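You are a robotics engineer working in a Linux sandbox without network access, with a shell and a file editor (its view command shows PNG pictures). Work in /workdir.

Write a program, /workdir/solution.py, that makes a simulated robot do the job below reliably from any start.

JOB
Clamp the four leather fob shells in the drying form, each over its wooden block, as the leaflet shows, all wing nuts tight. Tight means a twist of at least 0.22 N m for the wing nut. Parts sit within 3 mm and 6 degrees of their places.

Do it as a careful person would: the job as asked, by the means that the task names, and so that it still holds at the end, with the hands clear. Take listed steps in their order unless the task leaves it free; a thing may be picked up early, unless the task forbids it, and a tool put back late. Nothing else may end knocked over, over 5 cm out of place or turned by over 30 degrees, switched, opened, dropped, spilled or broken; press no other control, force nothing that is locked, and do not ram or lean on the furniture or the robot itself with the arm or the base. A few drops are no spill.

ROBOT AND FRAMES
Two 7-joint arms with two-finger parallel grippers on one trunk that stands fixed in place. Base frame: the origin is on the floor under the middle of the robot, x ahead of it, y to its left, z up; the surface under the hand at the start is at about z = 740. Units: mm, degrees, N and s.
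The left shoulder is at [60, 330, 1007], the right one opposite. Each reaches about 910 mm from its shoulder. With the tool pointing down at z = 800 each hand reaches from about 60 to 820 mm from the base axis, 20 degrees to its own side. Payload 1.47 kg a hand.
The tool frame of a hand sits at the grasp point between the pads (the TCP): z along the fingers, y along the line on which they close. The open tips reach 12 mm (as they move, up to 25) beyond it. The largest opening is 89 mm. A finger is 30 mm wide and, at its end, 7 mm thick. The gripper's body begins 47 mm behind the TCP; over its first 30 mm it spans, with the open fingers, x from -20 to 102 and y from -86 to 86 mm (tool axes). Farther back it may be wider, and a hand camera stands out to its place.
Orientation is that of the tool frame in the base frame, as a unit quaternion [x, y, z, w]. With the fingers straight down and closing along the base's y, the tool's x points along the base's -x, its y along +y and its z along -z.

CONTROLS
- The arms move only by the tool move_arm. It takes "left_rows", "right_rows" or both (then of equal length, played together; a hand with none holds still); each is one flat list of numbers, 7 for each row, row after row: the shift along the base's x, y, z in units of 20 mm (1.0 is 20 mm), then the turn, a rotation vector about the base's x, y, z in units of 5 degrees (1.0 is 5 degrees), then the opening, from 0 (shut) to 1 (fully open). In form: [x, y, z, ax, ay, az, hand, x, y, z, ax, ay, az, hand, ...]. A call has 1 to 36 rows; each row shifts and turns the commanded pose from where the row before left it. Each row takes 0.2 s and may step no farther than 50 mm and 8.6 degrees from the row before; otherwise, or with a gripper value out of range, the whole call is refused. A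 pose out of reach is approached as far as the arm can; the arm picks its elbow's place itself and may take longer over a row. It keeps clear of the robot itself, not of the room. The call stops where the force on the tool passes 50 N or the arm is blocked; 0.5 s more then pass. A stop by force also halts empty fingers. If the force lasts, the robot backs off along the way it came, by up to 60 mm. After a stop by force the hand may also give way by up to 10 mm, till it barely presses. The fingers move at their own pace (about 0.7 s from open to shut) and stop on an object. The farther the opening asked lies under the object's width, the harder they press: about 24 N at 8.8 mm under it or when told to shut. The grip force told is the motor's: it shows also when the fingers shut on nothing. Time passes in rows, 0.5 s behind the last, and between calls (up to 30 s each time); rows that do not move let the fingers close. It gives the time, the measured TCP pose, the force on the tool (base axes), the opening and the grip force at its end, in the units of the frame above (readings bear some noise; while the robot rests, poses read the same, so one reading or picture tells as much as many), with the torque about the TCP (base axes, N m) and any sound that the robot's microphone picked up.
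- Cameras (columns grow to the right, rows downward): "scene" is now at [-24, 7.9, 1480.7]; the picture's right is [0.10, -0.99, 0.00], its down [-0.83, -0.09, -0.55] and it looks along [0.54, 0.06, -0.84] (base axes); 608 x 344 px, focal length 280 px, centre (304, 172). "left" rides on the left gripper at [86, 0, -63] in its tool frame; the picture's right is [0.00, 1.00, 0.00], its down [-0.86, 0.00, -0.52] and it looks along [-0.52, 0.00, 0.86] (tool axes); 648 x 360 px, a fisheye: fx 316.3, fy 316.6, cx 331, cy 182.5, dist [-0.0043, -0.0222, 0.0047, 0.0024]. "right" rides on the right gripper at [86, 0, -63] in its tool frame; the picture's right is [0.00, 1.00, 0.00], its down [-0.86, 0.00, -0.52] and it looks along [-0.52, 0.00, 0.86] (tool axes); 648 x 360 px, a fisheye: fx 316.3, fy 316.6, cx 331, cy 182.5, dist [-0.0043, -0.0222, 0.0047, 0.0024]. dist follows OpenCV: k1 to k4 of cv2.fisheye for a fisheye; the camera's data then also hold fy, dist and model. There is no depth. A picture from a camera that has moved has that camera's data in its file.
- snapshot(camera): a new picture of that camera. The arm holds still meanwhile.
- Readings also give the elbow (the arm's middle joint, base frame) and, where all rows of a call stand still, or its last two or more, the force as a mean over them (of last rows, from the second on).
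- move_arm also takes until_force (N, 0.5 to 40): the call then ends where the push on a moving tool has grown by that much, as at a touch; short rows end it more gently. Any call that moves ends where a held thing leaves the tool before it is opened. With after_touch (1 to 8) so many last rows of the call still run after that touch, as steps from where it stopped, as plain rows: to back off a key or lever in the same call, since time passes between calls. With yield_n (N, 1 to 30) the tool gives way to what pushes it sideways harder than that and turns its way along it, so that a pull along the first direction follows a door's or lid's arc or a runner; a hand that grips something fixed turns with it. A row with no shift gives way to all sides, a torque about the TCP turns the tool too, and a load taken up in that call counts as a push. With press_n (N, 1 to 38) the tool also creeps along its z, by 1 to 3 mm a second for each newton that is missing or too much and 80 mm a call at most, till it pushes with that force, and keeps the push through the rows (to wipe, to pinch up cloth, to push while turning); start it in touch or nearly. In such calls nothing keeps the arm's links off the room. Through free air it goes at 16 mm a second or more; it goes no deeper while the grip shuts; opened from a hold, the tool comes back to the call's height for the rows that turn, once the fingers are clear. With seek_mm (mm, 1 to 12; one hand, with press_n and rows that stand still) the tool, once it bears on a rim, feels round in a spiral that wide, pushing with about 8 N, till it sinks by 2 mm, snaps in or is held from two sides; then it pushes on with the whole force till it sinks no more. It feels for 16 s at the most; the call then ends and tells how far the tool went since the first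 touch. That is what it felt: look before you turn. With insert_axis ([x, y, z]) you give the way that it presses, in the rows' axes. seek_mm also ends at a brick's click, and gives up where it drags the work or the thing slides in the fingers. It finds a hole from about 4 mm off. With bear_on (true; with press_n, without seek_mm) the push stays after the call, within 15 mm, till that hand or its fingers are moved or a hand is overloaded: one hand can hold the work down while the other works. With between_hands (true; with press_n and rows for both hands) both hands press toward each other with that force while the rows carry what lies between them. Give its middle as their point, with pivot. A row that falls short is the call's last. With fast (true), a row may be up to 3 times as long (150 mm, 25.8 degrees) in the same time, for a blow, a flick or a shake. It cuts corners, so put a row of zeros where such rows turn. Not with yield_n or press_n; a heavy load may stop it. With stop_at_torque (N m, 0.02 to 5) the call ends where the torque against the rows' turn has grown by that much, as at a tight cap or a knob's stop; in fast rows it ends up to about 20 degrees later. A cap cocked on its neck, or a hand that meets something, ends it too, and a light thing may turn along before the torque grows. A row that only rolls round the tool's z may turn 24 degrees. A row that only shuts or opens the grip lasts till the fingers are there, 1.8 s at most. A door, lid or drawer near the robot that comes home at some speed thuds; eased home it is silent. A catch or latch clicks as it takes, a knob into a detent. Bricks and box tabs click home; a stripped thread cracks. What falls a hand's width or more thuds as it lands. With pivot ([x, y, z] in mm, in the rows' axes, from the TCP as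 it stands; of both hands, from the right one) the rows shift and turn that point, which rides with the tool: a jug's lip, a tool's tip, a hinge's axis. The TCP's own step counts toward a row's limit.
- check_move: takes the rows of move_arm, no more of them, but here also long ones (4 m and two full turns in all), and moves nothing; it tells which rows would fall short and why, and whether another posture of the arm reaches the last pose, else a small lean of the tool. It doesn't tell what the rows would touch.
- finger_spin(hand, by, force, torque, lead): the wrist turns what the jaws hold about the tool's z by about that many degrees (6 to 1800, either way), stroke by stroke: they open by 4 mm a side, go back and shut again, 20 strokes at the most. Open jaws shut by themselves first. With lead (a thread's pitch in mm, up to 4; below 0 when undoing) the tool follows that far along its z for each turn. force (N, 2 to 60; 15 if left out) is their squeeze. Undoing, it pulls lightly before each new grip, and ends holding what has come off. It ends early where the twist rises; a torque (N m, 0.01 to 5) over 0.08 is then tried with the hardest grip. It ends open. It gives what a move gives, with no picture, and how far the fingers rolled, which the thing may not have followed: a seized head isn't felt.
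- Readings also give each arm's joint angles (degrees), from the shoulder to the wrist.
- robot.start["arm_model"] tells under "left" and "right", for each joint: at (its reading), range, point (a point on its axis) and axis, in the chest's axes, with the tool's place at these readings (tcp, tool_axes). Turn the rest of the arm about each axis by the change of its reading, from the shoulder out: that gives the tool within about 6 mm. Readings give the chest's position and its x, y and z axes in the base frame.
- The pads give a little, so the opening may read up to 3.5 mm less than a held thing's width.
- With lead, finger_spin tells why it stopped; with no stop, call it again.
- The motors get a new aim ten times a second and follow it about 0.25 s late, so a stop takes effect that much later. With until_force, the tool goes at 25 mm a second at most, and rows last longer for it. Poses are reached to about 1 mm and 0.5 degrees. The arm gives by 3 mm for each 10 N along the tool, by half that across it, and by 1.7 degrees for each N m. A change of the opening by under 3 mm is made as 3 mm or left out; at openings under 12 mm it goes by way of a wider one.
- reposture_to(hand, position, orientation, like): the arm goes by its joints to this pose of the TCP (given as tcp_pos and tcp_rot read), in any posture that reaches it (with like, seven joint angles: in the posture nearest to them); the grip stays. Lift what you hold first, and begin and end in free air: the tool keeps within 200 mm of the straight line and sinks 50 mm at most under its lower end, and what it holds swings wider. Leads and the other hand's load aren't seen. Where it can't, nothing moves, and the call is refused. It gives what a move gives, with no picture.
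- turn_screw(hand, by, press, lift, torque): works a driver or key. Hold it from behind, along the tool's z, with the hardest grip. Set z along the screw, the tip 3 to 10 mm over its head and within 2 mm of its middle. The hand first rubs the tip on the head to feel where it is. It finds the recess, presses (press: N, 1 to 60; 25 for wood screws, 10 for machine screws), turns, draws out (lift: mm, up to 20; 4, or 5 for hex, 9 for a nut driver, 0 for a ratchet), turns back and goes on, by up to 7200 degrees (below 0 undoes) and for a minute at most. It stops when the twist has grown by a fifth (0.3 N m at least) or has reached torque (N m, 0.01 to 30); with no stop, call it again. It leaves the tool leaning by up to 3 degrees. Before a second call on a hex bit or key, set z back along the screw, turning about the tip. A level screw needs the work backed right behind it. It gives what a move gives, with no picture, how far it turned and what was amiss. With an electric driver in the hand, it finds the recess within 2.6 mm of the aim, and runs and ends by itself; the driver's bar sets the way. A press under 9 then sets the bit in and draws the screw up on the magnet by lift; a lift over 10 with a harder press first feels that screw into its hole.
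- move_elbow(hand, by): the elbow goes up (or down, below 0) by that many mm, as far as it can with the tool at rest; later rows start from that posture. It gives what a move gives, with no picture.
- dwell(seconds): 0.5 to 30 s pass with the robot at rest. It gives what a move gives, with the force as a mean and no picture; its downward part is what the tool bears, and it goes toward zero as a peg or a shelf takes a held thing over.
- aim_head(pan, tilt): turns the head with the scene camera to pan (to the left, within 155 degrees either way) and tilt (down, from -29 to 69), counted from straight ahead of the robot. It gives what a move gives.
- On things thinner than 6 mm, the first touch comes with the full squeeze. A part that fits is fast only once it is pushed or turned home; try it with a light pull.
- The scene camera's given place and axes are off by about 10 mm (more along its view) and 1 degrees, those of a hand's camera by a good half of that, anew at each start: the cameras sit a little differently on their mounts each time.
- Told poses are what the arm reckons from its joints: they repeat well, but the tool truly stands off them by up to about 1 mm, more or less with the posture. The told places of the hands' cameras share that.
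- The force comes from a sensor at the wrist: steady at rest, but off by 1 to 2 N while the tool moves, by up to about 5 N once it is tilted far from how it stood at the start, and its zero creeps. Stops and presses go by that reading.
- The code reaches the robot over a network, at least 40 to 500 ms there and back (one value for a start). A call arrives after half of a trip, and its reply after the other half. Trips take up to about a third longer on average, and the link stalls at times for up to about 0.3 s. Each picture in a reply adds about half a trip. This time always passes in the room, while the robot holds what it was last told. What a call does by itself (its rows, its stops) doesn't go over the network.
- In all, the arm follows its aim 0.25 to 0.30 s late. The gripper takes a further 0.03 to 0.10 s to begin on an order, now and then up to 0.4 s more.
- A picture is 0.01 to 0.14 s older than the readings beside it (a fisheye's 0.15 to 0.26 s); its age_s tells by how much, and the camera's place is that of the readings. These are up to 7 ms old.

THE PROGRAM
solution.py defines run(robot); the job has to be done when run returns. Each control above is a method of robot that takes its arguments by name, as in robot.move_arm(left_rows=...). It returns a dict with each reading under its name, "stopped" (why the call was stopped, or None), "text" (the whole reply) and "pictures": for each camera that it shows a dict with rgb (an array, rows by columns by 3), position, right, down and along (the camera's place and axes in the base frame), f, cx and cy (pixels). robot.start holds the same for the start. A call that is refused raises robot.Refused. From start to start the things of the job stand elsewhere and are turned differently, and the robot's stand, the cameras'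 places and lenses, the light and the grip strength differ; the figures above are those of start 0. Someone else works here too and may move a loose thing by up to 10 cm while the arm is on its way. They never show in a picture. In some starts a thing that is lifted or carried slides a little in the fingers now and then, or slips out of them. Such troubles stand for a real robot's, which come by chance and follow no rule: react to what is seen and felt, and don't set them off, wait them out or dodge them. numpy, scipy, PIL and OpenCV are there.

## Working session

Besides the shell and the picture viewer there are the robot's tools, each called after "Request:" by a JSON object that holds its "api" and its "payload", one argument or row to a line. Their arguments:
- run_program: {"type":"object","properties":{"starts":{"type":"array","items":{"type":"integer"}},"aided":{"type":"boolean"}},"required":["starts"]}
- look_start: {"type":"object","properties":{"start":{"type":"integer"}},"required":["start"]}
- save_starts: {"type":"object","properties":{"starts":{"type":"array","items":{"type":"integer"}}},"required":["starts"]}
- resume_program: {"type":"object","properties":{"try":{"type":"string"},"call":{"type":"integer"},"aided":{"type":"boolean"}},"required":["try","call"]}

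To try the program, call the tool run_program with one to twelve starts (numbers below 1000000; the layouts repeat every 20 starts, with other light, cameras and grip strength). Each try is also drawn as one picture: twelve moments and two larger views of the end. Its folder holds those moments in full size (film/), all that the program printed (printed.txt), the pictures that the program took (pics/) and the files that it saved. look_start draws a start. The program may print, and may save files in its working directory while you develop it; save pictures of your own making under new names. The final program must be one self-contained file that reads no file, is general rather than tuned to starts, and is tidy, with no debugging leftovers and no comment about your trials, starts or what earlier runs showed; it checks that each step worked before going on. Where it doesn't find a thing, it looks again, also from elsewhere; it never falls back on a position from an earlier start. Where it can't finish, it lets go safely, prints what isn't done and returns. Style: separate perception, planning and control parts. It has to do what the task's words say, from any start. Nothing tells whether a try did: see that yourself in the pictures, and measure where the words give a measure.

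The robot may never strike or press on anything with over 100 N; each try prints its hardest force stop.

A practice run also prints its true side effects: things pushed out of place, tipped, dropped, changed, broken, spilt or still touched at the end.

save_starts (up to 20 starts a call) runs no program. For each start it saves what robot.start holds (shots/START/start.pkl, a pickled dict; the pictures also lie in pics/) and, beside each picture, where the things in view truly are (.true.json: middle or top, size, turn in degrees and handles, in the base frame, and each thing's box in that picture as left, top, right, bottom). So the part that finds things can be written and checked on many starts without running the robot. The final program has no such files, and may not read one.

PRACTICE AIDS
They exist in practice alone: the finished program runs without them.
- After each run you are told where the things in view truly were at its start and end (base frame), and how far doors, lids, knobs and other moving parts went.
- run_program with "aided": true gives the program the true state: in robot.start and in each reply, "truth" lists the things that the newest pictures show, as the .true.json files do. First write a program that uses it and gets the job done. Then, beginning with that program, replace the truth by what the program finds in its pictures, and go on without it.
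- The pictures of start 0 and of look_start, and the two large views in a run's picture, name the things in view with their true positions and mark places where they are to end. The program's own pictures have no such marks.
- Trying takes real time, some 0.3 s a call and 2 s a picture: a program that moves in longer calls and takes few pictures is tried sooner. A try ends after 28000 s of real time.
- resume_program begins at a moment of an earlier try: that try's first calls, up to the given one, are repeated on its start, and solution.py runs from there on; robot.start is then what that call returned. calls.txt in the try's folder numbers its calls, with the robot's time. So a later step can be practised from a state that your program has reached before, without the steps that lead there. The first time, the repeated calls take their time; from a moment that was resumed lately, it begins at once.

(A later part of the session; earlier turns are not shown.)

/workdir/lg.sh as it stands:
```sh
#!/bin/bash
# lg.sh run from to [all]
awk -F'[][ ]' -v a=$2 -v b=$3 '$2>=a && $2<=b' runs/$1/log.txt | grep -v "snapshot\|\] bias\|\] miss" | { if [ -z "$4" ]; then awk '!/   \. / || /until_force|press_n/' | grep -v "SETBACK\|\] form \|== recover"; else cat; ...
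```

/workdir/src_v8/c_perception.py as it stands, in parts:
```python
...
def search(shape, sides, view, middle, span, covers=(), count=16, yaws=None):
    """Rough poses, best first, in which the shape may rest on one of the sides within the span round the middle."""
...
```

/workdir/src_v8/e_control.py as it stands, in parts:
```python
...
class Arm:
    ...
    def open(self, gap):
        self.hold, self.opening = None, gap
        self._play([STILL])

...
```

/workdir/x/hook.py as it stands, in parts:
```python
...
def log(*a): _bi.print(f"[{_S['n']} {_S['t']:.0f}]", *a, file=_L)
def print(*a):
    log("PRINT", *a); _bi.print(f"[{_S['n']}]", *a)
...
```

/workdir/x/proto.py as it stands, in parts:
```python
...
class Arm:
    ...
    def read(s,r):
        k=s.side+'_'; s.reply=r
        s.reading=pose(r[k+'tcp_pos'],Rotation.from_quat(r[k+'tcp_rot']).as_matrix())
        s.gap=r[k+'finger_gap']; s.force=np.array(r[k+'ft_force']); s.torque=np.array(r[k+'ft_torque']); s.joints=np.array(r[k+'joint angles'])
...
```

View /workdir/v/a.png

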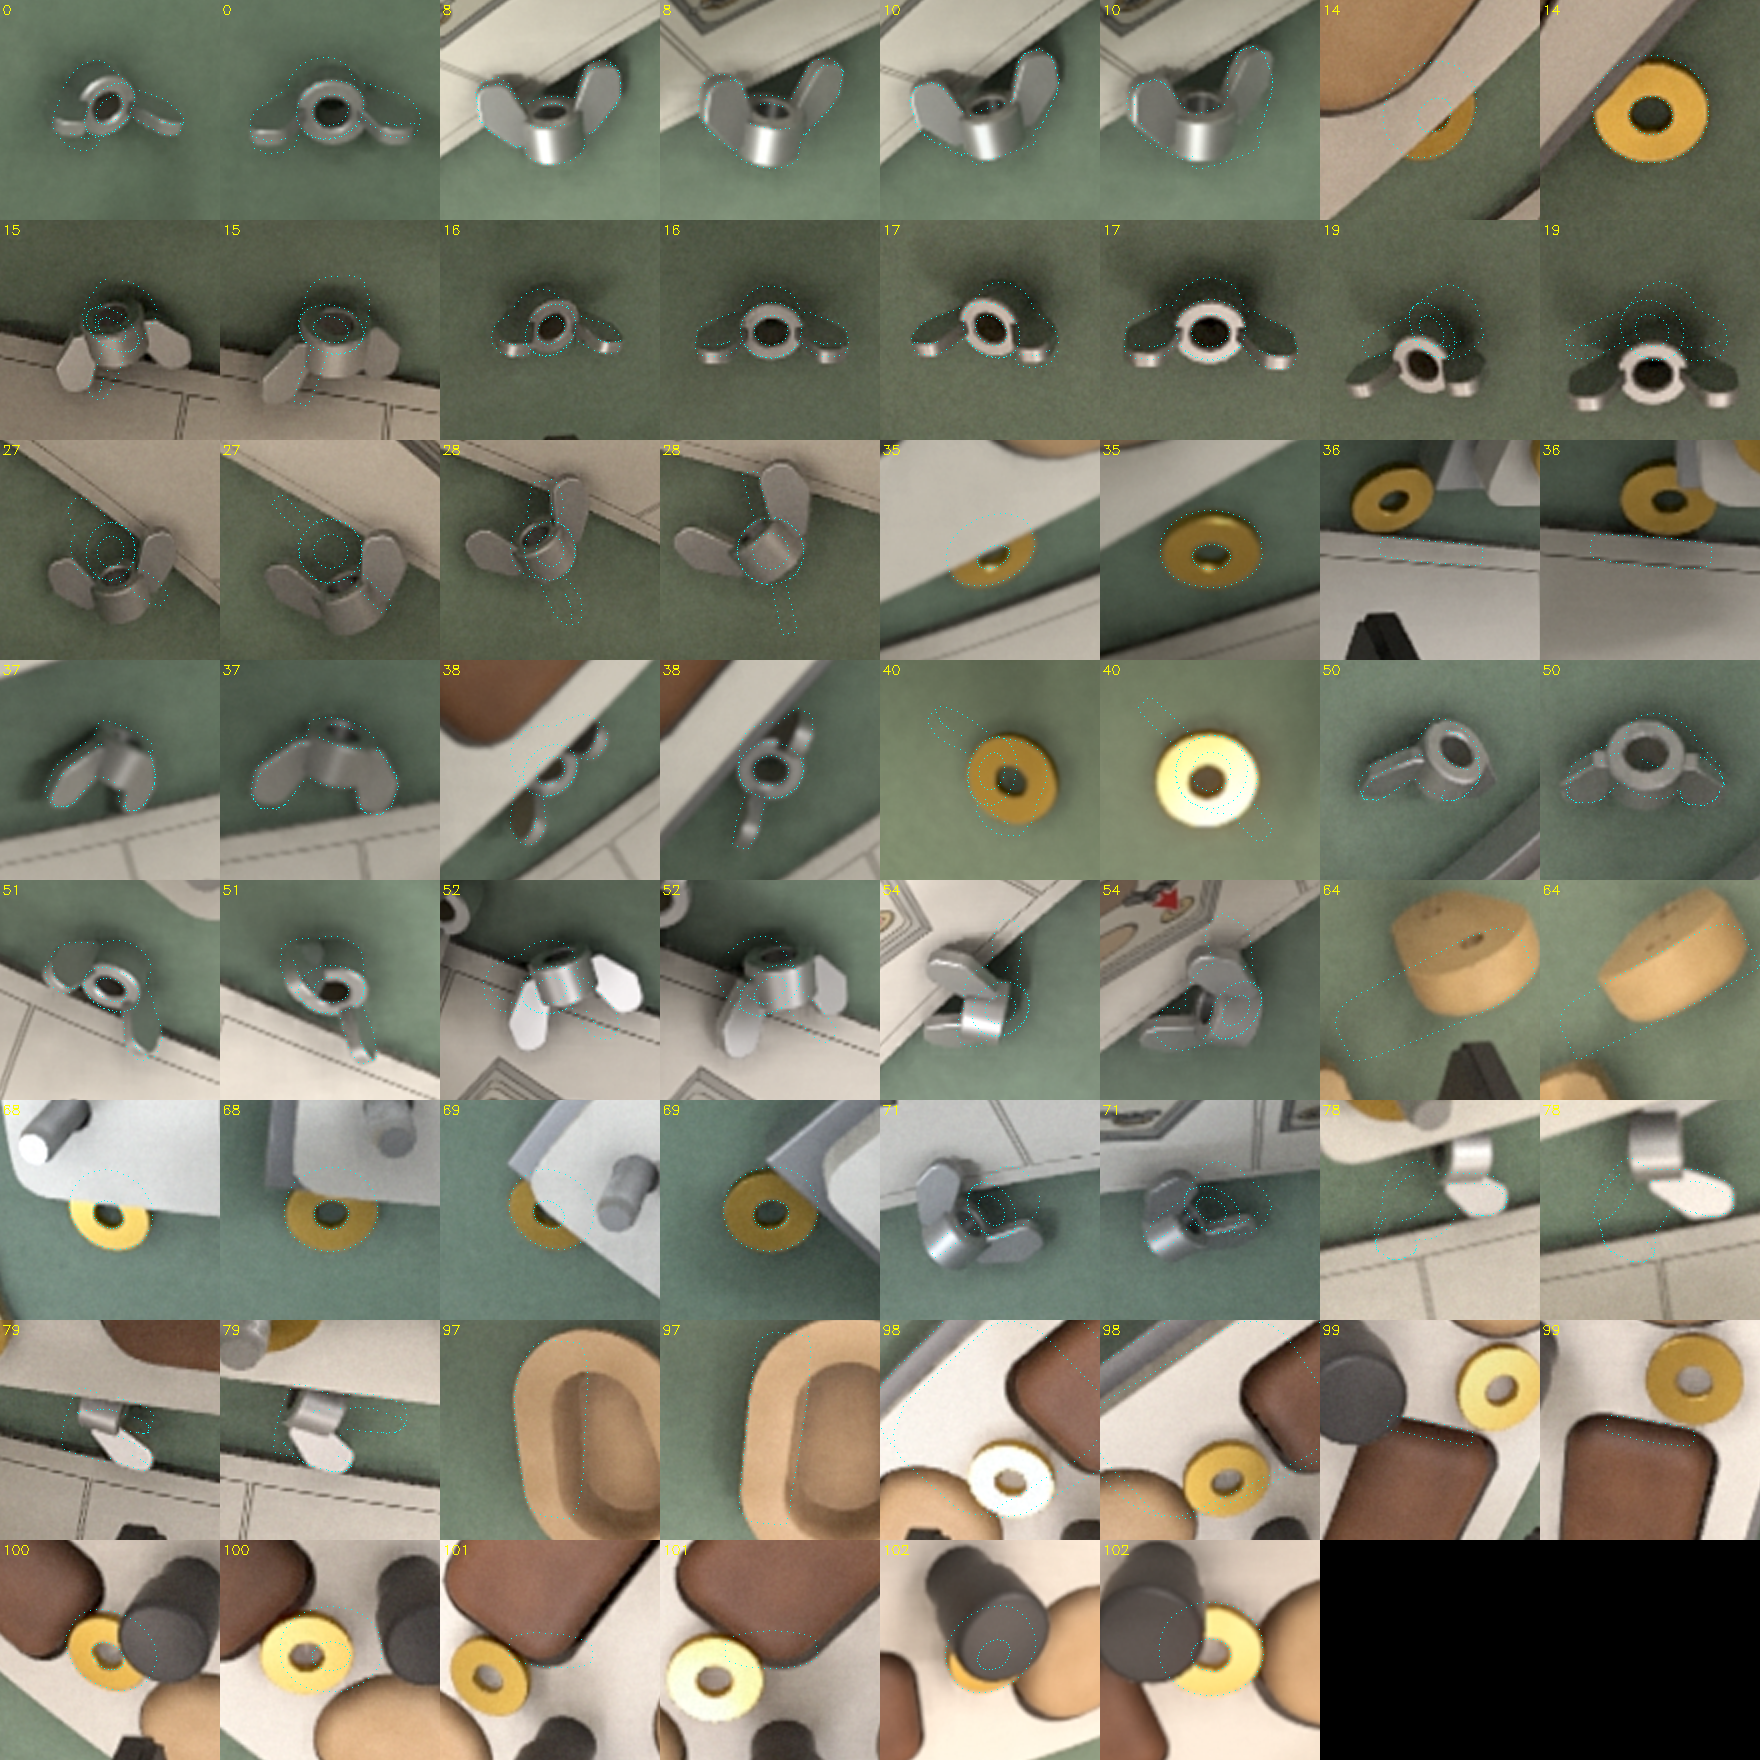

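```bash
cd /workdir && W=190 ./lg.sh 024_start2002 901 1225 | grep -v "== examine\|spot\|== survey" | head -130
```

```text
[901 1600] INJECT drop nut [ 562.5 -123.9 774.7] tilt 3 local [161.3 72.2 19.3]
[903 1603] PRINT Trying again, as the test let the part fall.
[910 1614] grasp right [565.7 -31.5 793.1] tw -76 ln 25 cr 2.9 DRAG [16. 27.7 0. ]
[914 1621] identify nut c[564.9 -30.1 754.1] yaw 110.1 tilt 1.9 q0.81 d0.80 v0.73 -> nut c[565.1 -27.3 751.3] yaw 109.9 tilt 1.4 q0.67 d0.80 v1.00 
[914 1621] grasp right [565.9 -28.6 790.1] tw -76 ln 25 cr 11.6 DRAG [11.6 43.5 0. ]
[914 1621] == drag
[916 1628] . move_arm r 6 {'until_force': 2} [566.3 -27.5 783.5] tw -75.7 ln 25.2 gap 0.0 F [-0.6, -0.5, 0.8] 
[917 1630] grasp right [ 519.8 -161.9 776.1] tw -80 ln 0 cr 6.5 DRAG [-8.3 30.9 0. ]
[921 1634] identify nut c[ 517.6 -156.9 743.7] yaw 22.2 tilt 84.5 q0.91 d0.80 v1.00 -> nut c[ 518.5 -157.6 748.6] yaw 25.5 tilt 91.0 q0.77 d0.80 v1.00 
[921 1634] grasp right [ 514.7 -149.6 765.3] tw 94 ln 0 cr 4.9 w 37.6/54 cost 72.6 det 1
[921 1634] == take
[925 1647] . move_arm r 8 {'until_force': 5} [ 516.2 -148.8 767.9] tw 93.9 ln 0.5 gap 54.0 F [-1.0, 0.1, 3.3] 
[926 1649] PRINT Trying again, as the fingers closed to 26 mm, not 38 mm.
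[933 1661] grasp right [565. -30.3 792.5] tw -61 ln 25 cr 9.8 DRAG [16. 27.7 0. ]
[937 1668] identify nut c[564.5 -29.6 753.3] yaw 111.2 tilt 4.3 q0.78 d0.80 v0.66 -> nut c[565.2 -27.2 750.6] yaw 112.2 tilt 1.2 q0.61 d0.80 v1.00 
[937 1668] grasp right [566.2 -27.9 789.4] tw -61 ln 25 cr 0.0 DRAG [11.6 43.5 0. ]
[937 1668] == drag
[939 1676] . move_arm r 6 {'until_force': 2} [567.1 -27.8 781.3] tw -60.9 ln 24.9 gap 0.0 F [-0.9, -0.3, 0.5] 
[942 1680] grasp left [566.9 -37.6 793.7] tw 81 ln 25 cr 185.4 DRAG [11.6 43.5 0. ]
[950 1695] identify nut c[563.8 -36. 753.5] yaw 127.8 tilt 167.0 q0.80 d0.80 v0.70 -> nut c[565.8 -28.1 752.4] yaw 110.5 tilt 1.9 q0.79 d0.80 v1.00 
[950 1695] grasp left [566.9 -26.7 791.5] tw 80 ln 25 cr 12.6 DRAG [10. 17.3 0. ]
[950 1695] == drag
[952 1702] . move_arm l 5 {'until_force': 2} [567.8 -26. 783.4] tw 80.2 ln 25.2 gap 0.0 F [0.0, -0.8, 1.0] 
[953 1704] grasp left [567.1 -27. 791.5] tw 65 ln 25 cr 12.6 DRAG [10. 17.3 0. ]
[957 1709] identify nut c[565.8 -28.1 752.4] yaw 110.5 tilt 1.9 q0.79 d0.80 v1.00 -> nut c[565.6 -28. 752.4] yaw 109.8 tilt 1.0 q0.74 d0.80 v1.00 
[957 1709] grasp left [567. -27.1 791.2] tw 65 ln 25 cr 10.2 DRAG [10. 17.3 0. ]
[957 1709] == drag
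[959 1715] . move_arm l 6 {'until_force': 2} [568. -27.2 782.4] tw 65.2 ln 25.0 gap 0.0 F [0.2, -0.9, 1.4] 
[960 1717] grasp left [569.4 -26.8 791. ] tw -130 ln 20 cr 10.2 DRAG [10. 17.3 0. ]
[966 1727] identify nut c[565.6 -28. 752.4] yaw 109.8 tilt 1.0 q0.74 d0.80 v1.00 -> nut c[565.9 -28.1 750.3] yaw 110.3 tilt 1.9 q0.61 d0.80 v1.00 
[966 1727] grasp left [567. -27.9 789.1] tw 50 ln 25 cr 0.0 DRAG [11.6 43.5 0. ]
[966 1727] == drag
[970 1738] . move_arm l 6 {'until_force': 2} [566.9 -27.5 780.3] tw 50.2 ln 25.0 gap 0.0 F [0.0, -1.0, 1.2] 
[974 1745] grasp left [564.3 -35.9 763.8] tw -119 ln 0 cr 363.2 w 38.6/55 cost 490.3 det 2
[978 1751] identify nut c[563.8 -35. 753.4] yaw 115.2 tilt 167.3 q0.89 d0.80 v0.67 -> nut c[565.3 -28.3 751.1] yaw 109.9 tilt 1.7 q0.65 d0.80 v1.00 
[978 1751] grasp left [568.9 -28.4 789.7] tw -145 ln 20 cr 9.4 DRAG [ 14.1 -14.1 0. ]
[978 1751] == drag
[980 1758] . move_arm l 6 {'until_force': 2} [569.4 -27.8 781.1] tw -144.8 ln 20.1 gap 0.0 F [-0.2, -1.2, 1.2] 
[981 1760] grasp right [ 526.9 -147.1 762.5] tw 94 ln 0 cr 18.9 w 37.6/54 cost 114.4 det 1
[988 1772] identify nut c[ 530.8 -155.2 745.9] yaw 25.0 tilt 93.2 q0.94 d0.80 v1.00 -> nut c[ 530.3 -155.2 747.2] yaw 25.6 tilt 92.3 q0.73 d0.80 v1.00 
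[988 1772] grasp right [ 526.4 -147.1 763.9] tw 94 ln 0 cr 11.5 w 37.7/54 cost 102.6 det 1
[988 1772] == take
[990 1779] . move_arm r 8 {'until_force': 5} [ 527.2 -146.6 767.9] tw 94.0 ln 0.3 gap 54.0 F [-1.0, -0.2, 1.3] TOUCH
[992 1782] PRINT Trying again, as the fingers closed to 26 mm, not 38 mm.
[999 1793] grasp right [565.9 -32.3 792.8] tw -90 ln 25 cr 10.7 DRAG [10. 17.3 0. ]
[1003 1800] identify nut c[565.4 -31.3 753.7] yaw 108.8 tilt 2.1 q0.79 d0.80 v0.70 -> nut c[565. -28.7 750.7] yaw 108.5 tilt 3.1 q0.63 d0.80 v1.00 
[1003 1800] grasp right [567.8 -34. 790.1] tw -45 ln 25 cr 6.0 DRAG [ 14.1 -14.1 0. ]
[1003 1800] == drag
[1006 1808] . move_arm r 6 {'until_force': 2} [569.2 -33.4 783.3] tw -45.3 ln 24.9 gap 0.0 F [-0.3, 0.2, 0.5] 
[1007 1810] grasp right [ 531.5 -145. 763.2] tw 90 ln 0 cr 15.1 w 37.5/54 cost 107.8 det 1
[1012 1818] identify nut c[ 534.8 -153.3 746.6] yaw 21.0 tilt 91.5 q0.86 d0.80 v1.00 -> nut c[ 535.1 -153.9 747.3] yaw 20.8 tilt 93.0 q0.72 d0.80 v1.00 
[1012 1818] grasp right [ 531.9 -145.5 764. ] tw 89 ln 0 cr 10.8 w 37.7/54 cost 101.9 det 1
[1012 1818] == take
[1014 1825] . move_arm r 8 {'until_force': 5} [ 533.1 -144.8 768. ] tw 89.3 ln 0.2 gap 54.0 F [-0.9, -0.2, 1.3] TOUCH
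[1016 1827] PRINT Trying again, as the fingers closed to 26 mm, not 38 mm.
[1024 1840] grasp right [567.4 -35.3 793.2] tw 105 ln 20 cr 2.5 DRAG [11.6 43.5 0. ]
[1031 1854] identify nut c[564.9 -32.5 754.7] yaw 109.3 tilt 1.3 q0.81 d0.80 v0.72 -> None 
[1036 1867] grasp right [562.9 -20.7 793.7] tw 88 ln 20 cr 0.4 DRAG [11.6 43.5 0. ]
[1042 1878] identify nut c[565.9 -29. 753. ] yaw 111.2 tilt 8.7 q0.85 d0.80 v0.78 -> nut c[565.2 -28.6 750. ] yaw 109.3 tilt 1.6 q0.60 d0.80 v1.00 
[1042 1878] grasp right [567.6 -31.5 788.5] tw 105 ln 20 cr 13.4 DRAG [ 14.1 -14.1 0. ]
[1042 1878] == drag
[1047 1893] . move_arm r 6 {'until_force': 2} [567.9 -30.3 784.7] tw 104.6 ln 20.1 gap 0.0 F [-1.0, -0.2, 1.0] TOUCH
[1048 1896] . move_arm r 10 {'press_n': 4} [582.5 -44.2 778.5] tw 106.4 ln 20.0 gap 0.0 F [-1.2, 0.2, 2.5] 
[1053 1906] grasp right [572.8 -47.5 792.7] tw 121 ln 20 cr 0.0 DRAG [14.1 14.1 0. ]
[1057 1912] identify nut c[565.8 -32.4 753.1] yaw 109.4 tilt 6.5 q0.83 d0.80 v0.75 -> nut c[566. -30.1 749.6] yaw 110.5 tilt 2.2 q0.60 d0.80 v1.00 
[1057 1912] grasp right [566.7 -31.8 788.8] tw -90 ln 25 cr 1.7 DRAG [11.6 43.5 0. ]
[1057 1912] == drag
[1059 1919] . move_arm r 6 {'until_force': 2} [566.7 -32. 783.4] tw -90.5 ln 24.9 gap 0.0 F [-0.2, -0.2, 0.7] TOUCH
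[1060 1924] . move_arm r 19 {'press_n': 4} [578.1 11.3 781.2] tw -93.4 ln 25.1 gap 0.0 F [-0.8, -1.3, 3.4] 
[1063 1927] grasp left [572.1 2.5 781.7] tw -124 ln 23 cr 1.3 w 38.0/54 cost 24.9 det 0
[1071 1944] identify nut c[572.6 2. 756.9] yaw 113.0 tilt 5.5 q0.83 d0.80 v0.99 -> nut c[574.2 6. 752.2] yaw 113.2 tilt 1.4 q0.81 d0.80 v1.00 
[1071 1944] grasp left [575.5 6.7 776.9] tw -125 ln 19 cr 3.0 w 38.0/50 cost 21.3 det 0
[1071 1944] == take
[1073 1950] . move_arm l 7 {'until_force': 5} [576.4 6.4 776.2] tw -125.0 ln 19.2 gap 50.0 F [-0.5, -1.2, 1.1] 
[1076 1953] held [-0.8 0.4 0.9 -0.8 1. 0.9] q0.70 d0.80 v0.83 [575.2 6.3 776.2] 
[1081 1964] INJECT drop nut [564.7 11.6 790.3] tilt 58 local [26.9 87.1 34.4]
[1083 1967] PRINT Trying again, as the test let the part fall.
[1090 1977] grasp right [577.2 36.9 780. ] tw 115 ln 0 cr 168.3 DRAG [-5.2 19.3 0. ]
[1098 1995] identify nut c[581.4 41.4 747.1] yaw -46.5 tilt 91.1 q0.83 d0.80 v0.76 -> nut c[581.7 40.4 746.6] yaw -47.1 tilt 91.9 q0.74 d0.80 v1.00 
[1098 1995] grasp right [576.7 36. 779.7] tw 115 ln 0 cr 171.4 DRAG [-5.2 19.3 0. ]
[1098 1995] == drag
[1100 2000] . move_arm r 6 {'until_force': 2} [577.8 36.4 780.7] tw 114.8 ln 0.2 gap 0.0 F [-0.6, 0.2, 0.6] TOUCH
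[1101 2003] . move_arm r 10 {'press_n': 4} [573.6 56.4 781.1] tw 112.9 ln 0.2 gap 0.0 F [-1.1, -1.9, 4.3] 
[1106 2013] grasp right [ 541.7 -154.8 781.2] tw -125 ln 20 cr 21.8 DRAG [ 31.8 -31.8 0. ]
[1110 2019] identify nut c[ 538.9 -152.7 745.3] yaw 17.8 tilt 91.1 q0.94 d0.80 v0.98 -> nut c[ 539.4 -152. 748.3] yaw 16.8 tilt 90.9 q0.76 d0.80 v1.00 
[1110 2019] grasp right [ 541.2 -157. 781.1] tw -65 ln 0 cr 5.6 DRAG [ 11.6 -43.5 0. ]
[1110 2019] == drag
[1112 2028] . move_arm r 6 {'until_force': 2} [ 541.9 -156.3 780.8] tw -65.0 ln 0.1 gap 0.0 F [-0.9, -0.2, 0.9] TOUCH
[1113 2032] . move_arm r 19 {'press_n': 4} [ 553.8 -198.2 780.6] tw -60.1 ln 0.2 gap 0.0 F [-1.2, 1.6, 5.4] 
[1114 2033] grasp right [ 548.5 -187. 764.9] tw 90 ln 0 cr 5.6 w 37.6/54 cost 74.2 det 1
[1119 2040] identify nut c[ 551. -195.5 748.3] yaw 16.8 tilt 90.9 q0.76 d0.80 v1.00 -> nut c[ 551.7 -193.6 748.5] yaw 16.9 tilt 92.2 q0.71 d0.80 v1.00 
[1119 2040] grasp right [ 549.1 -185. 765.2] tw 90 ln 0 cr 5.0 w 37.6/54 cost 71.9 det 1
[1119 2040] == take
[1121 2046] . move_arm r 8 {'until_force': 5} [ 550.1 -184.7 768.3] tw 90.4 ln 0.3 gap 54.0 F [-1.3, -0.1, 3.2] 
[1122 2048] PRINT Trying again, as the fingers closed to 26 mm, not 38 mm.
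[1127 2058] grasp right [ 564.7 -196. 778.8] tw -90 ln 0 cr 0.2 DRAG [ 31.8 -31.8 0. ]
[1131 2062] identify nut c[ 563.3 -190.8 746. ] yaw 11.6 tilt 90.8 q0.87 d0.80 v1.00 -> nut c[ 563. -190.6 747. ] yaw 11.2 tilt 90.5 q0.79 d0.80 v1.00 
[1131 2062] grasp right [ 563. -190.6 763.5] tw 86 ln 0 cr 13.3 w 37.7/54 cost 115.6 det 1
[1131 2062] == take
[1135 2075] . move_arm r 8 {'until_force': 5} [ 564. -189.9 768.1] tw 85.6 ln 0.3 gap 53.6 F [-0.2, -0.3, 0.9] TOUCH
[1137 2077] PRINT Trying again, as the fingers closed to 26 mm, not 38 mm.
[1142 2086] grasp right [ 569.2 -195.4 779.1] tw -90 ln 0 cr 0.1 DRAG [ 22.5 -39. 0. ]
[1146 2090] identify nut c[ 568.2 -190.1 746.2] yaw 7.6 tilt 91.3 q0.87 d0.80 v1.00 -> nut c[ 567.7 -191. 748.3] yaw 7.3 tilt 91.1 q0.76 d0.80 v1.00 
[1146 2090] grasp right [ 567.7 -191. 765. ] tw 82 ln 0 cr 5.4 w 37.6/54 cost 107.1 det 1
[1146 2090] == take
[1149 2102] . move_arm r 8 {'until_force': 5} [ 569.5 -189.8 767.8] tw 81.9 ln 0.4 gap 54.4 F [-1.2, -0.4, 3.7] 
[1150 2104] PRINT Trying again, as the fingers closed to 26 mm, not 38 mm.
[1155 2114] grasp right [ 579.4 -190.7 770.3] tw 78 ln 25 cr 4.1 w 37.4/53 cost 140.9 det 2
[1160 2122] identify nut c[ 579.4 -189.5 749.5] yaw 2.5 tilt 91.7 q0.87 d0.80 v1.00 -> nut c[ 579.9 -189.8 747.9] yaw 2.2 tilt 92.0 q0.68 d0.80 v1.00 
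[1160 2122] grasp right [ 579.9 -191. 768.6] tw 77 ln 25 cr 8.2 w 37.6/54 cost 143.0 det 2
[1160 2122] == take
[1162 2130] . move_arm r 8 {'until_force': 5} [ 581.6 -190.7 772.6] tw 77.3 ln 25.2 gap 53.6 F [-0.5, -0.5, 0.9] TOUCH
[1164 2132] PRINT Trying again, as the fingers closed to 11 mm, not 38 mm.
[1170 2144] grasp right [ 595.5 -188.2 765. ] tw -14 ln 0 cr 0.0 w 38.1/54 cost 66.0 det 1
[1176 2151] identify nut c[ 586.7 -188.4 748.5] yaw -89.0 tilt 90.3 q0.95 d0.80 v1.00 -> nut c[ 586.8 -187.7 747.9] yaw -88.5 tilt 91.3 q0.75 d0.80 v1.00 
[1176 2151] grasp right [ 595.6 -187.4 764.6] tw -13 ln 0 cr 2.0 w 37.6/50 cost 67.1 det 1
[1176 2151] == take
[1178 2159] . move_arm r 8 {'until_force': 5} [ 596.8 -187.5 765.8] tw -13.4 ln 0.3 gap 49.6 F [-0.6, -0.2, 0.6] 
[1180 2161] == put_down nut [-108. -45.]
[1184 2171] . move_arm r 6 {'until_force': 3} [ 724.4 -336. 768.9] tw -40.4 ln 63.1 gap 37.2 F [0.2, -0.8, 2.0] 
[1186 2174] grasp right [573.5 53.2 782. ] tw 113 ln 0 cr 9.0 DRAG [ 0. 45. 0.]
[1191 2180] identify nut c[577.6 57.9 749.2] yaw -45.1 tilt 90.3 q0.85 d0.80 v0.70 -> nut c[577.6 58.5 749.7] yaw -47.8 tilt 91.5 q0.61 d0.80 v1.00 
[1191 2180] grasp right [577.9 53.5 782.7] tw 113 ln 0 cr 8.2 DRAG [ 0. 45. 0.]
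[1191 2180] == drag
[1197 2195] . move_arm r 6 {'until_force': 2} [579.1 54.8 780.6] tw 113.3 ln 0.1 gap 0.0 F [-0.2, -0.6, 1.0] TOUCH
[1198 2199] . move_arm r 19 {'press_n': 4} [579.2 99.3 781.1] tw 110.1 ln 0.1 gap 0.0 F [-0.3, -2.1, 4.7] 
[1207 2217] grasp left [578.1 99.1 770.6] tw 69 ln 25 cr 15.6 w 37.7/46 cost 159.5 det 2
[1213 2228] identify nut c[578.9 100. 750.1] yaw -44.9 tilt 89.9 q0.87 d0.80 v0.72 -> nut c[578.7 103.2 748.7] yaw -47.0 tilt 90.4 q0.79 d0.80 v1.00 
[1213 2228] grasp left [577.8 102.4 769.3] tw 67 ln 25 cr 11.3 w 37.5/46 cost 149.5 det 2
[1213 2228] == take
```

```bash
cd /workdir && cat > t84.py <<'E'
import glob,re,sys
for f in sorted(glob.glob(f'runs/{sys.argv[1]}_*/log.txt')):
    L=open(f).read().split('\n')
    for i,l in enumerate(L):
        if 'PRINT Trying' in l and ('fingers closed' in l or 'under the fingers' in l):
            g=next(x for x in L[i::-1] if '] grasp' in x); idn=next(x for x in L[i::-1] if '] identify' in x); fe=next(x for x in L[i::-1] if 'until_force' in x)
            m=re.search(r"\} \[(.*?)\] tw.*gap (\S+) F (\[.*?\])",fe)
            print(f[14:18],re.sub(r' +',' ',idn.split(']')[0]+'] '+idn.split('-> ')[1][:75].replace('wing ','').split(' q')[0]),'|',re.sub(r' +',' ',g.split('grasp ')[1].split(' cost')[0]),'| z',m[1].split()[2],'T' if 'stopped' in fe else '-',l.split(' as ')[1].replace('the fingers closed to','').replace(' mm',''))
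E
python3 t84.py 024
```

```text
2000 [559 994] washer c[ 644.7 -238.2 743. ] yaw 16.4 tilt 2.0 | right [ 646.6 -237.7 767.9] tw 157 ln 18 cr 19.5 w 24.2/32 | z 768.8 -  0, not 24.
2000 [656 1154] nut c[ 576.7 -280.8 747.3] yaw -32.7 tilt 91.3 | right [ 581.5 -273.3 764. ] tw 51 ln 0 cr 10.4 w 37.6/54 | z 768.4 T  26, not 38.
2000 [669 1176] nut c[ 580.7 -283.7 747.4] yaw -36.3 tilt 91.1 | right [ 585.9 -276.6 764. ] tw 48 ln 0 cr 9.9 w 37.6/54 | z 768.1 T  26, not 38.
2001 [565 974] washer c[ 604.4 -195. 749.1] yaw 83.5 tilt 58.2 | left [ 606.2 -195.1 767. ] tw -139 ln 18 cr 328.3 w 24.1/40 | z 780.8 T something is under the fingers.
2001 [716 1242] nut c[609.9 -77.5 748.9] yaw -80.6 tilt 87.7 | left [601. -78.9 765. ] tw -133 ln 0 cr 159.2 w 36.5/52 | z 770.5 T  26, not 36.
2001 [936 1638] nut c[ 599.9 -132.5 751. ] yaw -70.8 tilt 92.3 | left [ 598.8 -132.9 771.8] tw 60 ln 25 cr 4.1 w 37.6/50 | z 772.8 -  20, not 38.
2001 [1578 2977] nut c[ 475.6 -111.1 792. ] yaw 87.9 tilt 19.6 | left [ 474.5 -118.2 812. ] tw 45 ln 20 cr 0.0 w 38.0/54 | z 812.5 -  0, not 38.
2002 [566 984] washer c[576.5 44.2 740.6] yaw -27.1 tilt 1.8 | right [577.2 44.1 762.2] tw 147 ln 2 cr 8.9 w 24.2/40 | z 764.8 T  0, not 24.
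2002 [921 1634] nut c[ 518.5 -157.6 748.6] yaw 25.5 tilt 91.0 | right [ 514.7 -149.6 765.3] tw 94 ln 0 cr 4.9 w 37.6/54 | z 767.9 -  26, not 38.
2002 [988 1772] nut c[ 530.3 -155.2 747.2] yaw 25.6 tilt 92.3 | right [ 526.4 -147.1 763.9] tw 94 ln 0 cr 11.5 w 37.7/54 | z 767.9 T  26, not 38.
2002 [1012 1818] nut c[ 535.1 -153.9 747.3] yaw 20.8 tilt 93.0 | right [ 531.9 -145.5 764. ] tw 89 ln 0 cr 10.8 w 37.7/54 | z 768. T  26, not 38.
2002 [1119 2040] nut c[ 551.7 -193.6 748.5] yaw 16.9 tilt 92.2 | right [ 549.1 -185. 765.2] tw 90 ln 0 cr 5.0 w 37.6/54 | z 768.3 -  26, not 38.
2002 [1131 2062] nut c[ 563. -190.6 747. ] yaw 11.2 tilt 90.5 | right [ 563. -190.6 763.5] tw 86 ln 0 cr 13.3 w 37.7/54 | z 768.1 T  26, not 38.
2002 [1146 2090] nut c[ 567.7 -191. 748.3] yaw 7.3 tilt 91.1 | right [ 567.7 -191. 765. ] tw 82 ln 0 cr 5.4 w 37.6/54 | z 767.8 -  26, not 38.
2002 [1160 2122] nut c[ 579.9 -189.8 747.9] yaw 2.2 tilt 92.0 | right [ 579.9 -191. 768.6] tw 77 ln 25 cr 8.2 w 37.6/54 | z 772.6 T  11, not 38.
2002 [1213 2228] nut c[578.7 103.2 748.7] yaw -47.0 tilt 90.4 | left [577.8 102.4 769.3] tw 67 ln 25 cr 11.3 w 37.5/46 | z 770.9 -  16, not 38.
2003 [95 210] square block c[424.4 319.8 754. ] yaw 160.2 tilt 1.5 | left [424.1 319.3 775.1] tw -18 ln 2 cr 0.0 w 33.0/49 | z 773.7 -  0, not 33.
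2003 [493 866] washer c[759.7 -74. 743.1] yaw -3.0 tilt 4.5 | right [756.2 -73.9 768.4] tw -23 ln 29 cr 174.4 w 24.2/40 | z 769. -  0, not 24.
2003 [504 886] washer c[763.5 -78.9 741.1] yaw 8.7 tilt 1.6 | right [764.7 -78.4 766.1] tw -161 ln 19 cr 300.8 w 24.2/40 | z 772.9 T  0, not 24.
2003 [519 917] washer c[763.9 -78.5 741.6] yaw 178.1 tilt 4.7 | right [761.2 -79.3 767. ] tw -51 ln 26 cr 273.5 w 24.2/40 | z 769.9 T  0, not 24.
2003 [584 1022] washer c[623.4 -35.1 771.5] yaw -130.7 tilt 0.6 | right [623.6 -35. 793.1] tw -68 ln 1 cr 10.7 w 24.1/40 | z 796.8 -  0, not 24.
2003 [603 1047] washer c[624.9 -32.7 770.7] yaw 27.9 tilt 2.6 | right [624. -32.9 792.2] tw -90 ln 3 cr 10.2 w 24.1/40 | z 795.6 -  0, not 24.
2003 [616 1068] washer c[631.4 -31.7 770.6] yaw 3.9 tilt 1.6 | right [629.8 -30.5 795.6] tw -84 ln 18 cr 1.5 w 24.2/40 | z 796.6 -  0, not 24.
2003 [637 1107] washer c[613.4 -43.2 770.9] yaw -4.7 tilt 2.1 | right [612.7 -42.9 792.5] tw -92 ln 2 cr 11.3 w 24.2/40 | z 795.2 -  0, not 24.
2003 [1468 2685] nut c[720.9 93.2 749.9] yaw -64.9 tilt 91.6 | left [719.8 92.7 770.6] tw 45 ln 25 cr 0.0 w 37.5/54 | z 770.1 -  16, not 38.
2004 [444 751] washer c[755.8 117.9 742.7] yaw 19.0 tilt 1.6 | left [753.8 117. 768.2] tw 36 ln 27 cr 0.2 w 24.2/40 | z 767.7 -  0, not 24.
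2004 [568 942] washer c[766.1 99.3 738.8] yaw 8.4 tilt 2.3 | left [765.6 99.3 764.4] tw 26 ln 23 cr 7.1 w 24.2/40 | z 767.5 T  0, not 24.
2004 [591 976] washer c[739.8 98. 741.5] yaw 11.1 tilt 1.7 | left [739.1 97.7 767.1] tw 30 ln 23 cr 1.3 w 24.2/40 | z 767.6 -  0, not 24.
2004 [604 996] washer c[743.8 92.5 741.1] yaw 17.9 tilt 0.9 | left [742.5 91. 766.6] tw 67 ln 26 cr 2.0 w 24.2/40 | z 767.7 -  0, not 24.
2004 [858 1440] nut c[772.1 68.1 746.9] yaw -79.3 tilt 89.8 | left [770.9 67.9 767.4] tw 31 ln 25 cr 3.6 w 36.7/53 | z 767. -  16, not 37.
2004 [1038 1753] nut c[769. 22.6 749.1] yaw -100.6 tilt 91.3 | left [767.8 22.8 769.9] tw 13 ln 25 cr 0.0 w 37.5/53 | z 769.3 -  16, not 37.
2004 [1179 1993] nut c[579.4 -86.1 747.8] yaw 174.6 tilt 84.2 | right [578.7 -95.2 763.3] tw -120 ln 0 cr 10.8 w 37.8/54 | z 768.1 T  26, not 38.
2005 [552 973] washer c[ 780.7 -154.5 740.9] yaw 9.7 tilt 1.8 | right [ 779.3 -154.8 766.4] tw -34 ln 24 cr 4.0 w 24.2/40 | z 768.4 -  0, not 24.
2006 [437 788] washer c[610.2 103.8 742.9] yaw 53.8 tilt 9.3 | right [607.2 107.8 768. ] tw -45 ln 30 cr 8.7 w 24.2/40 | z 771.1 -  0, not 24.
2006 [1492 2801] nut c[ 240.3 -346. 776.8] yaw 103.3 tilt 160.8 | right [ 247.5 -345.6 790.9] tw 18 ln 30 cr 0.0 w 38.6/55 | z 791.9 -  0, not 39.
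2008 [550 1110] washer c[713.6 141.3 742.5] yaw 13.8 tilt 1.1 | left [712.6 142.9 768. ] tw -30 ln 26 cr 0.5 w 24.2/40 | z 768.2 -  0, not 24.
2008 [1057 2157] nut c[690.4 218. 747.5] yaw -101.2 tilt 120.1 | left [688.7 218.3 766.1] tw 89 ln 0 cr 0.0 w 24.1/40 | z 766.2 -  16, not 24.
2009 [539 941] washer c[645.8 112.6 741. ] yaw 92.2 tilt 7.0 | right [641.2 112.5 766.2] tw -35 ln 32 cr 3.9 w 24.1/40 | z 767.8 -  0, not 24.
2009 [1175 2105] nut c[645.2 75. 747.3] yaw -93.6 tilt 92.1 | right [644. 75.2 768.1] tw -38 ln 25 cr 0.0 w 37.8/54 | z 768.3 -  19, not 38.
2011 [743 1485] nut c[585.8 54.4 748.3] yaw -139.8 tilt 89.1 | right [585.1 55.4 768.7] tw -86 ln 25 cr 0.3 w 37.6/54 | z 769. -  16, not 38.
```

```bash
cd /workdir && W=210 ./lg.sh 024_start2007 705 765 all | grep -v "== examine\|spot\|== survey\|\] form" | head -70; echo; W=330 ./lg.sh 024_start2016 610 645 all | grep -v "== examine\|== survey" | tail -32
```

```text
[705 1386] . move_arm l 12 [589.4 224.2 820.8] tw 28.1 ln 0.3 gap 88.8 F [-1.1, 0.4, -0.2] 
[706 1388] . move_arm l 11 [552.5 231.9 834.7] tw 105.2 ln 0.3 gap 88.8 F [-1.4, -0.1, -0.5] 
[708 1390] . move_arm l 3 [627.3 237.1 835.1] tw 102.6 ln 0.1 gap 88.8 F [-1.5, 0.5, -0.4] 
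[709 1390] identify square shell c[627.6 234. 750.1] yaw 3.6 tilt 177.9 q0.91 d0.58 v1.00 -> square shell c[631.2 233.5 749.6] yaw 3.5 tilt 179.5 q0.92 d0.63 v1.00 
[709 1390] grasp left [631.2 233.5 757.4] tw 103 ln 0 cr 1.8 w 78.2/89 cost 185.1 det 3
[709 1390] == take
[710 1394] . move_arm l 5 [630.7 232.1 779.7] tw 103.1 ln 0.5 gap 88.8 F [-1.7, 0.3, -0.5] 
[711 1396] . move_arm l 8 {'until_force': 5} [630.9 233.3 755.9] tw 102.9 ln 0.3 gap 88.8 F [-1.5, 0.4, -0.2] 
[712 1398] . move_arm l 1 [631.1 233.2 757.2] tw 103.0 ln 0.1 gap 76.4 F [-1.4, 0.2, 2.2] 
[713 1399] . move_arm l 3 [630.8 233.8 782. ] tw 103.0 ln 0.2 gap 76.4 F [-1.5, 0.3, -0.6] 
[713 1399] == put_down square shell [-45. -34.]
[714 1403] . move_arm l 12 [694. 345.2 810.2] tw 13.6 ln 0.3 gap 76.4 F [-1.4, 0.2, -0.3] 
[715 1406] . move_arm l 12 [732.1 411.3 770.4] tw -39.8 ln 0.1 gap 76.4 F [-1.3, 0.6, 0.7] 
[716 1408] . move_arm l 6 {'until_force': 3} [731.7 410.5 757.3] tw -40.2 ln 0.0 gap 76.4 F [-1.4, 0.5, -0.2] TOUCH
[717 1409] . move_arm l 1 [731.8 410.4 757.3] tw -40.2 ln 0.0 gap 87.2 F [-1.4, 0.4, -0.4] 
[718 1411] . move_arm l 5 [731.2 410.4 802. ] tw -40.2 ln 0.0 gap 87.2 F [-1.2, 0.4, -0.2] 
[718 1411] grasp left [722.4 396.5 766.4] tw -129 ln 30 cr 0.0 w 59.2/75 cost 85.8 det 1
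[719 1414] . move_arm l 11 [656.3 412.1 833.5] tw -101.2 ln 0.1 gap 87.2 F [-1.1, 0.2, -0.1] 
[720 1415] . move_elbo l 0 {'hand': 'left', 'by': 150} [656.2 411.9 833. ] tw -101.1 ln 0.1 gap 87.2 F [-1.7, 0.3, -0.3] 
[722 1417] . move_arm l 3 [731.1 407.4 833.2] tw -99.9 ln 0.0 gap 87.2 F [-1.2, 0.2, 0.2] 
[723 1417] identify square shell c[732. 411.1 748.7] yaw -123.3 tilt 180.0 q1.00 d1.00 v1.00 -> square shell c[731.2 411.4 749.5] yaw -123.2 tilt 179.2 q0.94 d0.65 v1.00 
[723 1417] grasp left [721.7 396.7 767. ] tw -129 ln 30 cr 1.9 w 59.2/75 cost 86.9 det 1
[723 1417] == take
[724 1420] . move_arm l 9 [714.1 383.3 793. ] tw -128.0 ln 29.8 gap 75.2 F [-1.4, 0.6, -0.8] 
[725 1423] . move_arm l 11 {'until_force': 5} [721.2 396.9 767. ] tw -129.2 ln 29.9 gap 75.2 F [-1.5, 0.3, -0.7] 
[726 1424] . move_arm l 1 [721.4 396.4 767.2] tw -129.1 ln 30.1 gap 57.6 F [-1.8, 0.5, -0.6] 
[727 1426] . move_arm l 3 [721.4 396.7 791.5] tw -129.1 ln 30.1 gap 57.6 F [-1.3, 0.4, -0.7] 
[727 1426] == put_down square shell [-45. -34.]
[728 1429] . move_arm l 10 [729.2 401.9 857.8] tw -76.9 ln 12.5 gap 57.6 F [-1.6, -0.1, -0.4] 
[729 1431] . move_arm l 9 [735.7 407.2 798.1] tw -39.9 ln 0.3 gap 57.6 F [-1.5, 0.3, -0.4] 
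[730 1433] . move_arm l 6 {'until_force': 3} [736.7 408. 784.5] tw -39.5 ln 0.2 gap 57.6 F [-1.4, 0.6, -0.2] TOUCH
[731 1434] . move_arm l 1 [735.9 407.8 784.8] tw -39.4 ln 0.2 gap 68.8 F [-1.4, 0.5, -0.1] 
[732 1436] . move_arm l 5 [736.3 407.9 829.5] tw -39.5 ln 0.2 gap 68.8 F [-1.5, 0.4, -0.2] 
[732 1436] grasp left [725.6 402.2 762. ] tw -129 ln 30 cr 0.0 w 78.2/89 cost 87.1 det 1
[733 1438] . move_arm l 9 [656.3 411. 833.4] tw -100.8 ln 0.6 gap 88.8 F [-1.7, 0.4, -0.2] 
[735 1440] . move_arm l 3 [731. 407.6 832.9] tw -99.6 ln 0.4 gap 88.8 F [-1.4, 0.1, -0.3] 
[736 1440] identify square shell c[731.7 411.5 748.7] yaw -32.8 tilt 180.0 q1.00 d1.00 v1.00 -> square shell c[732.1 412. 749.1] yaw -32.5 tilt 178.6 q0.81 d0.50 v1.00 
[736 1440] grasp left [726.3 402.5 762.2] tw -129 ln 30 cr 2.1 w 78.2/89 cost 88.4 det 1
[736 1440] == take
[737 1444] . move_arm l 9 [718.5 390.4 785.9] tw -127.6 ln 29.9 gap 88.8 F [-1.4, 0.6, -0.4] 
[738 1447] . move_arm l 10 {'until_force': 5} [725.8 402.6 760.6] tw -128.6 ln 29.9 gap 88.8 F [-1.8, 0.0, -0.7] 
[739 1448] . move_arm l 1 [726.4 401.9 762.6] tw -128.6 ln 30.1 gap 76.8 F [-0.9, -0.5, 2.0] 
[740 1450] . move_arm l 3 [725.4 402.6 785.4] tw -128.8 ln 30.0 gap 76.8 F [-1.6, 0.2, -0.9] 
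[740 1450] == put_down square shell [-45. -34.]
[741 1452] . move_arm l 10 [730.6 406.7 845.8] tw -77.0 ln 12.5 gap 76.8 F [-1.4, 0.3, -0.8] 
[742 1455] . move_arm l 9 [734.2 409.6 784.2] tw -39.7 ln 0.1 gap 76.8 F [-1.7, 0.2, -0.5] 
[743 1457] . move_arm l 6 {'until_force': 3} [734.2 409.7 772.3] tw -39.7 ln 0.0 gap 76.8 F [-1.8, 0.5, 0.3] TOUCH
[744 1458] . move_arm l 1 [734.2 409.8 772.3] tw -39.7 ln 0.5 gap 87.6 F [-1.3, 0.3, -0.2] 
[745 1460] . move_arm l 5 [734.2 410. 817.6] tw -39.8 ln 0.5 gap 87.6 F [-1.2, 0.2, -0.4] 
[745 1460] grasp left [722.6 397.1 766.4] tw -129 ln 30 cr 0.3 w 59.2/75 cost 83.9 det 1
[746 1462] . move_arm l 9 [656.7 410.8 832.4] tw -101.0 ln 0.2 gap 87.6 F [-1.4, 0.1, -0.1] 
[748 1464] . move_arm l 3 [732.1 408.2 833.5] tw -99.9 ln 0.3 gap 87.6 F [-1.6, 0.4, 0.2] 
[749 1464] identify square shell c[732.1 411.8 748.7] yaw 57.0 tilt 180.0 q1.00 d1.00 v1.00 -> square shell c[739.6 406.9 749.1] yaw 56.6 tilt 179.5 q0.95 d0.62 v1.00 
[749 1464] grasp left [739.6 406.9 762. ] tw 50 ln 0 cr 0.0 w 59.2/75 cost 184.2 det 3
[749 1464] == take
[750 1468] . move_arm l 11 [736.2 407.3 805.1] tw -12.8 ln 0.0 gap 75.6 F [-1.3, 0.4, -0.1] 
[751 1471] . move_arm l 11 [739.4 406.6 783.9] tw 50.1 ln 0.3 gap 75.6 F [-1.3, 0.2, -0.6] 
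[752 1473] . move_arm l 8 {'until_force': 5} [740.4 406.6 761.8] tw 50.1 ln 0.3 gap 75.6 F [-1.1, 0.6, -0.5] 
[753 1475] . move_arm l 1 [740.9 407. 762. ] tw 50.2 ln 0.3 gap 57.2 F [-1.0, 0.2, 1.9] 
[754 1476] . move_arm l 3 [740.5 406.8 786.7] tw 50.2 ln 0.2 gap 57.2 F [-1.4, 0.7, -0.9] 
[754 1476] == put_down square shell [-45. -34.]
[755 1479] . move_arm l 7 [740. 406.6 775.7] tw 39.8 ln 0.1 gap 57.2 F [-1.3, 0.5, -0.7] 
[756 1481] . move_arm l 6 {'until_force': 3} [741. 406.4 762.2] tw 39.9 ln 0.1 gap 57.2 F [-1.3, 0.3, 0.5] TOUCH
[757 1482] . move_arm l 1 [739.7 406.3 762.2] tw 39.9 ln 0.1 gap 68.0 F [-1.5, 0.7, 0.2] 
[758 1484] . move_arm l 5 [739.5 406.7 806.8] tw 39.8 ln 0.1 gap 68.0 F [-1.1, 0.6, -0.3] 
[758 1484] grasp left [728.4 393.8 766.4] tw -139 ln 30 cr 0.0 w 59.2/75 cost 88.4 det 1
[759 1487] . move_arm l 11 [705.7 412.3 818.8] tw -32.1 ln 0.3 gap 88.8 F [-1.3, 0.4, -0.6] 
[760 1490] . move_arm l 11 [667.6 420.3 833.2] tw -112.1 ln 0.2 gap 88.8 F [-1.4, 0.9, -0.4] 
[762 1491] . move_arm l 3 [739.5 402.5 833.3] tw -109.7 ln 0.5 gap 88.8 F [-1.7, 0.5, 0.0] 
[763 1491] identify square shell c[740.5 406.5 748.7] yaw 46.3 tilt 180.0 q1.00 d1.00 v1.00 -> square shell c[739.7 405.5 750.2] yaw 46.5 tilt 178.7 q0.91 d0.68 v1.00 

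[624 1066] . move_arm r 3 [525.6 74.4 924.6] tw -68.4 ln 15.0 gap 88.7 F [0.5, 1.2, 0.6] 
[625 1066] form True [-0. -1.4 -1.8 0.5] [519.1 75.6 754.8] yaw -91.6 tilt 0.0 q0.94 v0.92
[626 1068] . move_arm r 6 [484. 7.5 906.9] tw -98.7 ln 18.4 gap 88.7 F [0.6, 1.1, 0.6] 
[627 1068] spot washer [ 328. -196. 749.] t7 m0.80; washer [ 341. -186. 755.] t61 m0.60
[627 1068] spot washer [537. 68. 766.] t9 m0.93; washer [560. -33. 771.] t33 m0.83; washer [541. 54. 779.] t68 m0.59
[627 1068] grasp right [537.1 71. 787.7] tw -53 ln 9 cr 232.0 w 24.2/40 cost 233.0 det 0
[628 1073] . move_arm r 8 [513.1 -3.1 832.5] tw -48.6 ln 0.4 gap 88.7 F [0.6, 1.0, 0.5] 
[630 1075] . move_arm r 3 [529.1 69.9 831.9] tw -53.2 ln 0.4 gap 88.7 F [0.5, 1.0, 0.7] 
[631 1075] form True [0.5 0.2 0.3 0. ] [519.6 75.8 755.1] yaw -91.6 tilt 0.0 q0.90 v0.87
[631 1075] identify washer c[536.7 67.8 766.4] yaw 17.1 tilt 8.6 q0.94 d0.99 v1.00 -> washer c[536.7 65.6 770.2] yaw 17.6 tilt 9.1 q0.83 d0.78 v1.00 
[631 1075] grasp right [538.2 57. 798.5] tw -9 ln 0 cr 0.5 DRAG [27.7 16. 0. ]
[631 1075] == drag
[632 1083] . move_arm r 11 [539.3 56.5 806.9] tw -8.8 ln 0.3 gap 0.0 F [0.6, 0.9, 0.6] 
[633 1085] . move_arm r 6 {'until_force': 2} [539.7 56.8 798.8] tw -8.8 ln 0.2 gap 0.0 F [0.4, 1.1, 0.6] TOUCH
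[634 1088] . move_arm r 14 {'press_n': 4} [566.2 72.9 795.8] tw -8.5 ln 0.4 gap 0.0 F [-1.3, -0.3, 4.4] 
[635 1090] . move_arm r 4 [566.5 72.8 824.8] tw -8.4 ln 0.2 gap 0.0 F [0.7, 0.9, 0.4] 
[635 1090] grasp right [564.4 84.2 795.7] tw 68 ln 16 cr 0.5 w 24.1/40 cost 16.1 det 0
[636 1093] . move_arm r 13 [496.6 51.7 836. ] tw 66.3 ln 0.4 gap 88.7 F [0.5, 1.0, 0.4] 
[637 1094] . move_elbo r 0 {'hand': 'right', 'by': 150} [497. 51.8 836.1] tw 66.7 ln 0.2 gap 88.7 F [0.5, 1.1, 0.4] 
[639 1096] . move_arm r 3 [567.5 72.7 835.1] tw 69.0 ln 0.0 gap 88.7 F [0.6, 0.9, 0.7] 
[640 1096] form True [ 2. 0.8 -0.4 -0.2] [521.5 76.6 754.8] yaw -91.8 tilt 0.0 q0.90 v0.69
[640 1096] identify washer c[564.5 81.6 770.2] yaw 17.6 tilt 9.1 q0.83 d0.78 v1.00 -> washer c[546.2 73.7 769. ] yaw 23.9 tilt 0.9 q0.72 d0.57 v1.00 
[640 1096] grasp right [545.9 75.2 798.8] tw 65 ln 25 cr 1.3 DRAG [32. 0. 0.]
[640 1096] == drag
[641 1104] . move_arm r 9 [546.6 71.4 809.7] tw 65.5 ln 25.0 gap 0.0 F [1.9, 1.1, 0.8] stopped in row 9 (right hand): the force on the tool passed its limit at 50 N (the readings are from after the
[642 1106] . move_elbo r 0 {'hand': 'right', 'by': 150} [546.8 71.2 809.6] tw 65.7 ln 24.9 gap 0.0 F [1.0, 0.8, 0.7] 
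[642 1106] SETBACK in follow the right arm was stopped in row 9 (right hand): the force on the tool passed its limit at 50 N (the readings are from after the stop); the commanded pose is now the measured one
[642 1106] PRINT Trying again, as the right arm was stopped in row 9 (right hand): the force on the tool passed its limit at 50 N (the readings are from after the stop); the commanded pose is now the measured one.
[642 1106] == recover washer [108. -45.]
[643 1107] . move_arm r 1 [548.3 71. 811.8] tw 65.6 ln 25.0 gap 10.4 F [3.3, 1.0, 3.4] 
[644 1109] . move_arm r 5 [545.6 72. 854.8] tw 65.5 ln 25.0 gap 10.8 F [0.9, 1.0, 0.7] 
[645 1110] . move_arm r 3 [521.6 81.6 921.6] tw 63.2 ln 14.9 gap 88.7 F [0.6, 1.0, 0.8] 
```

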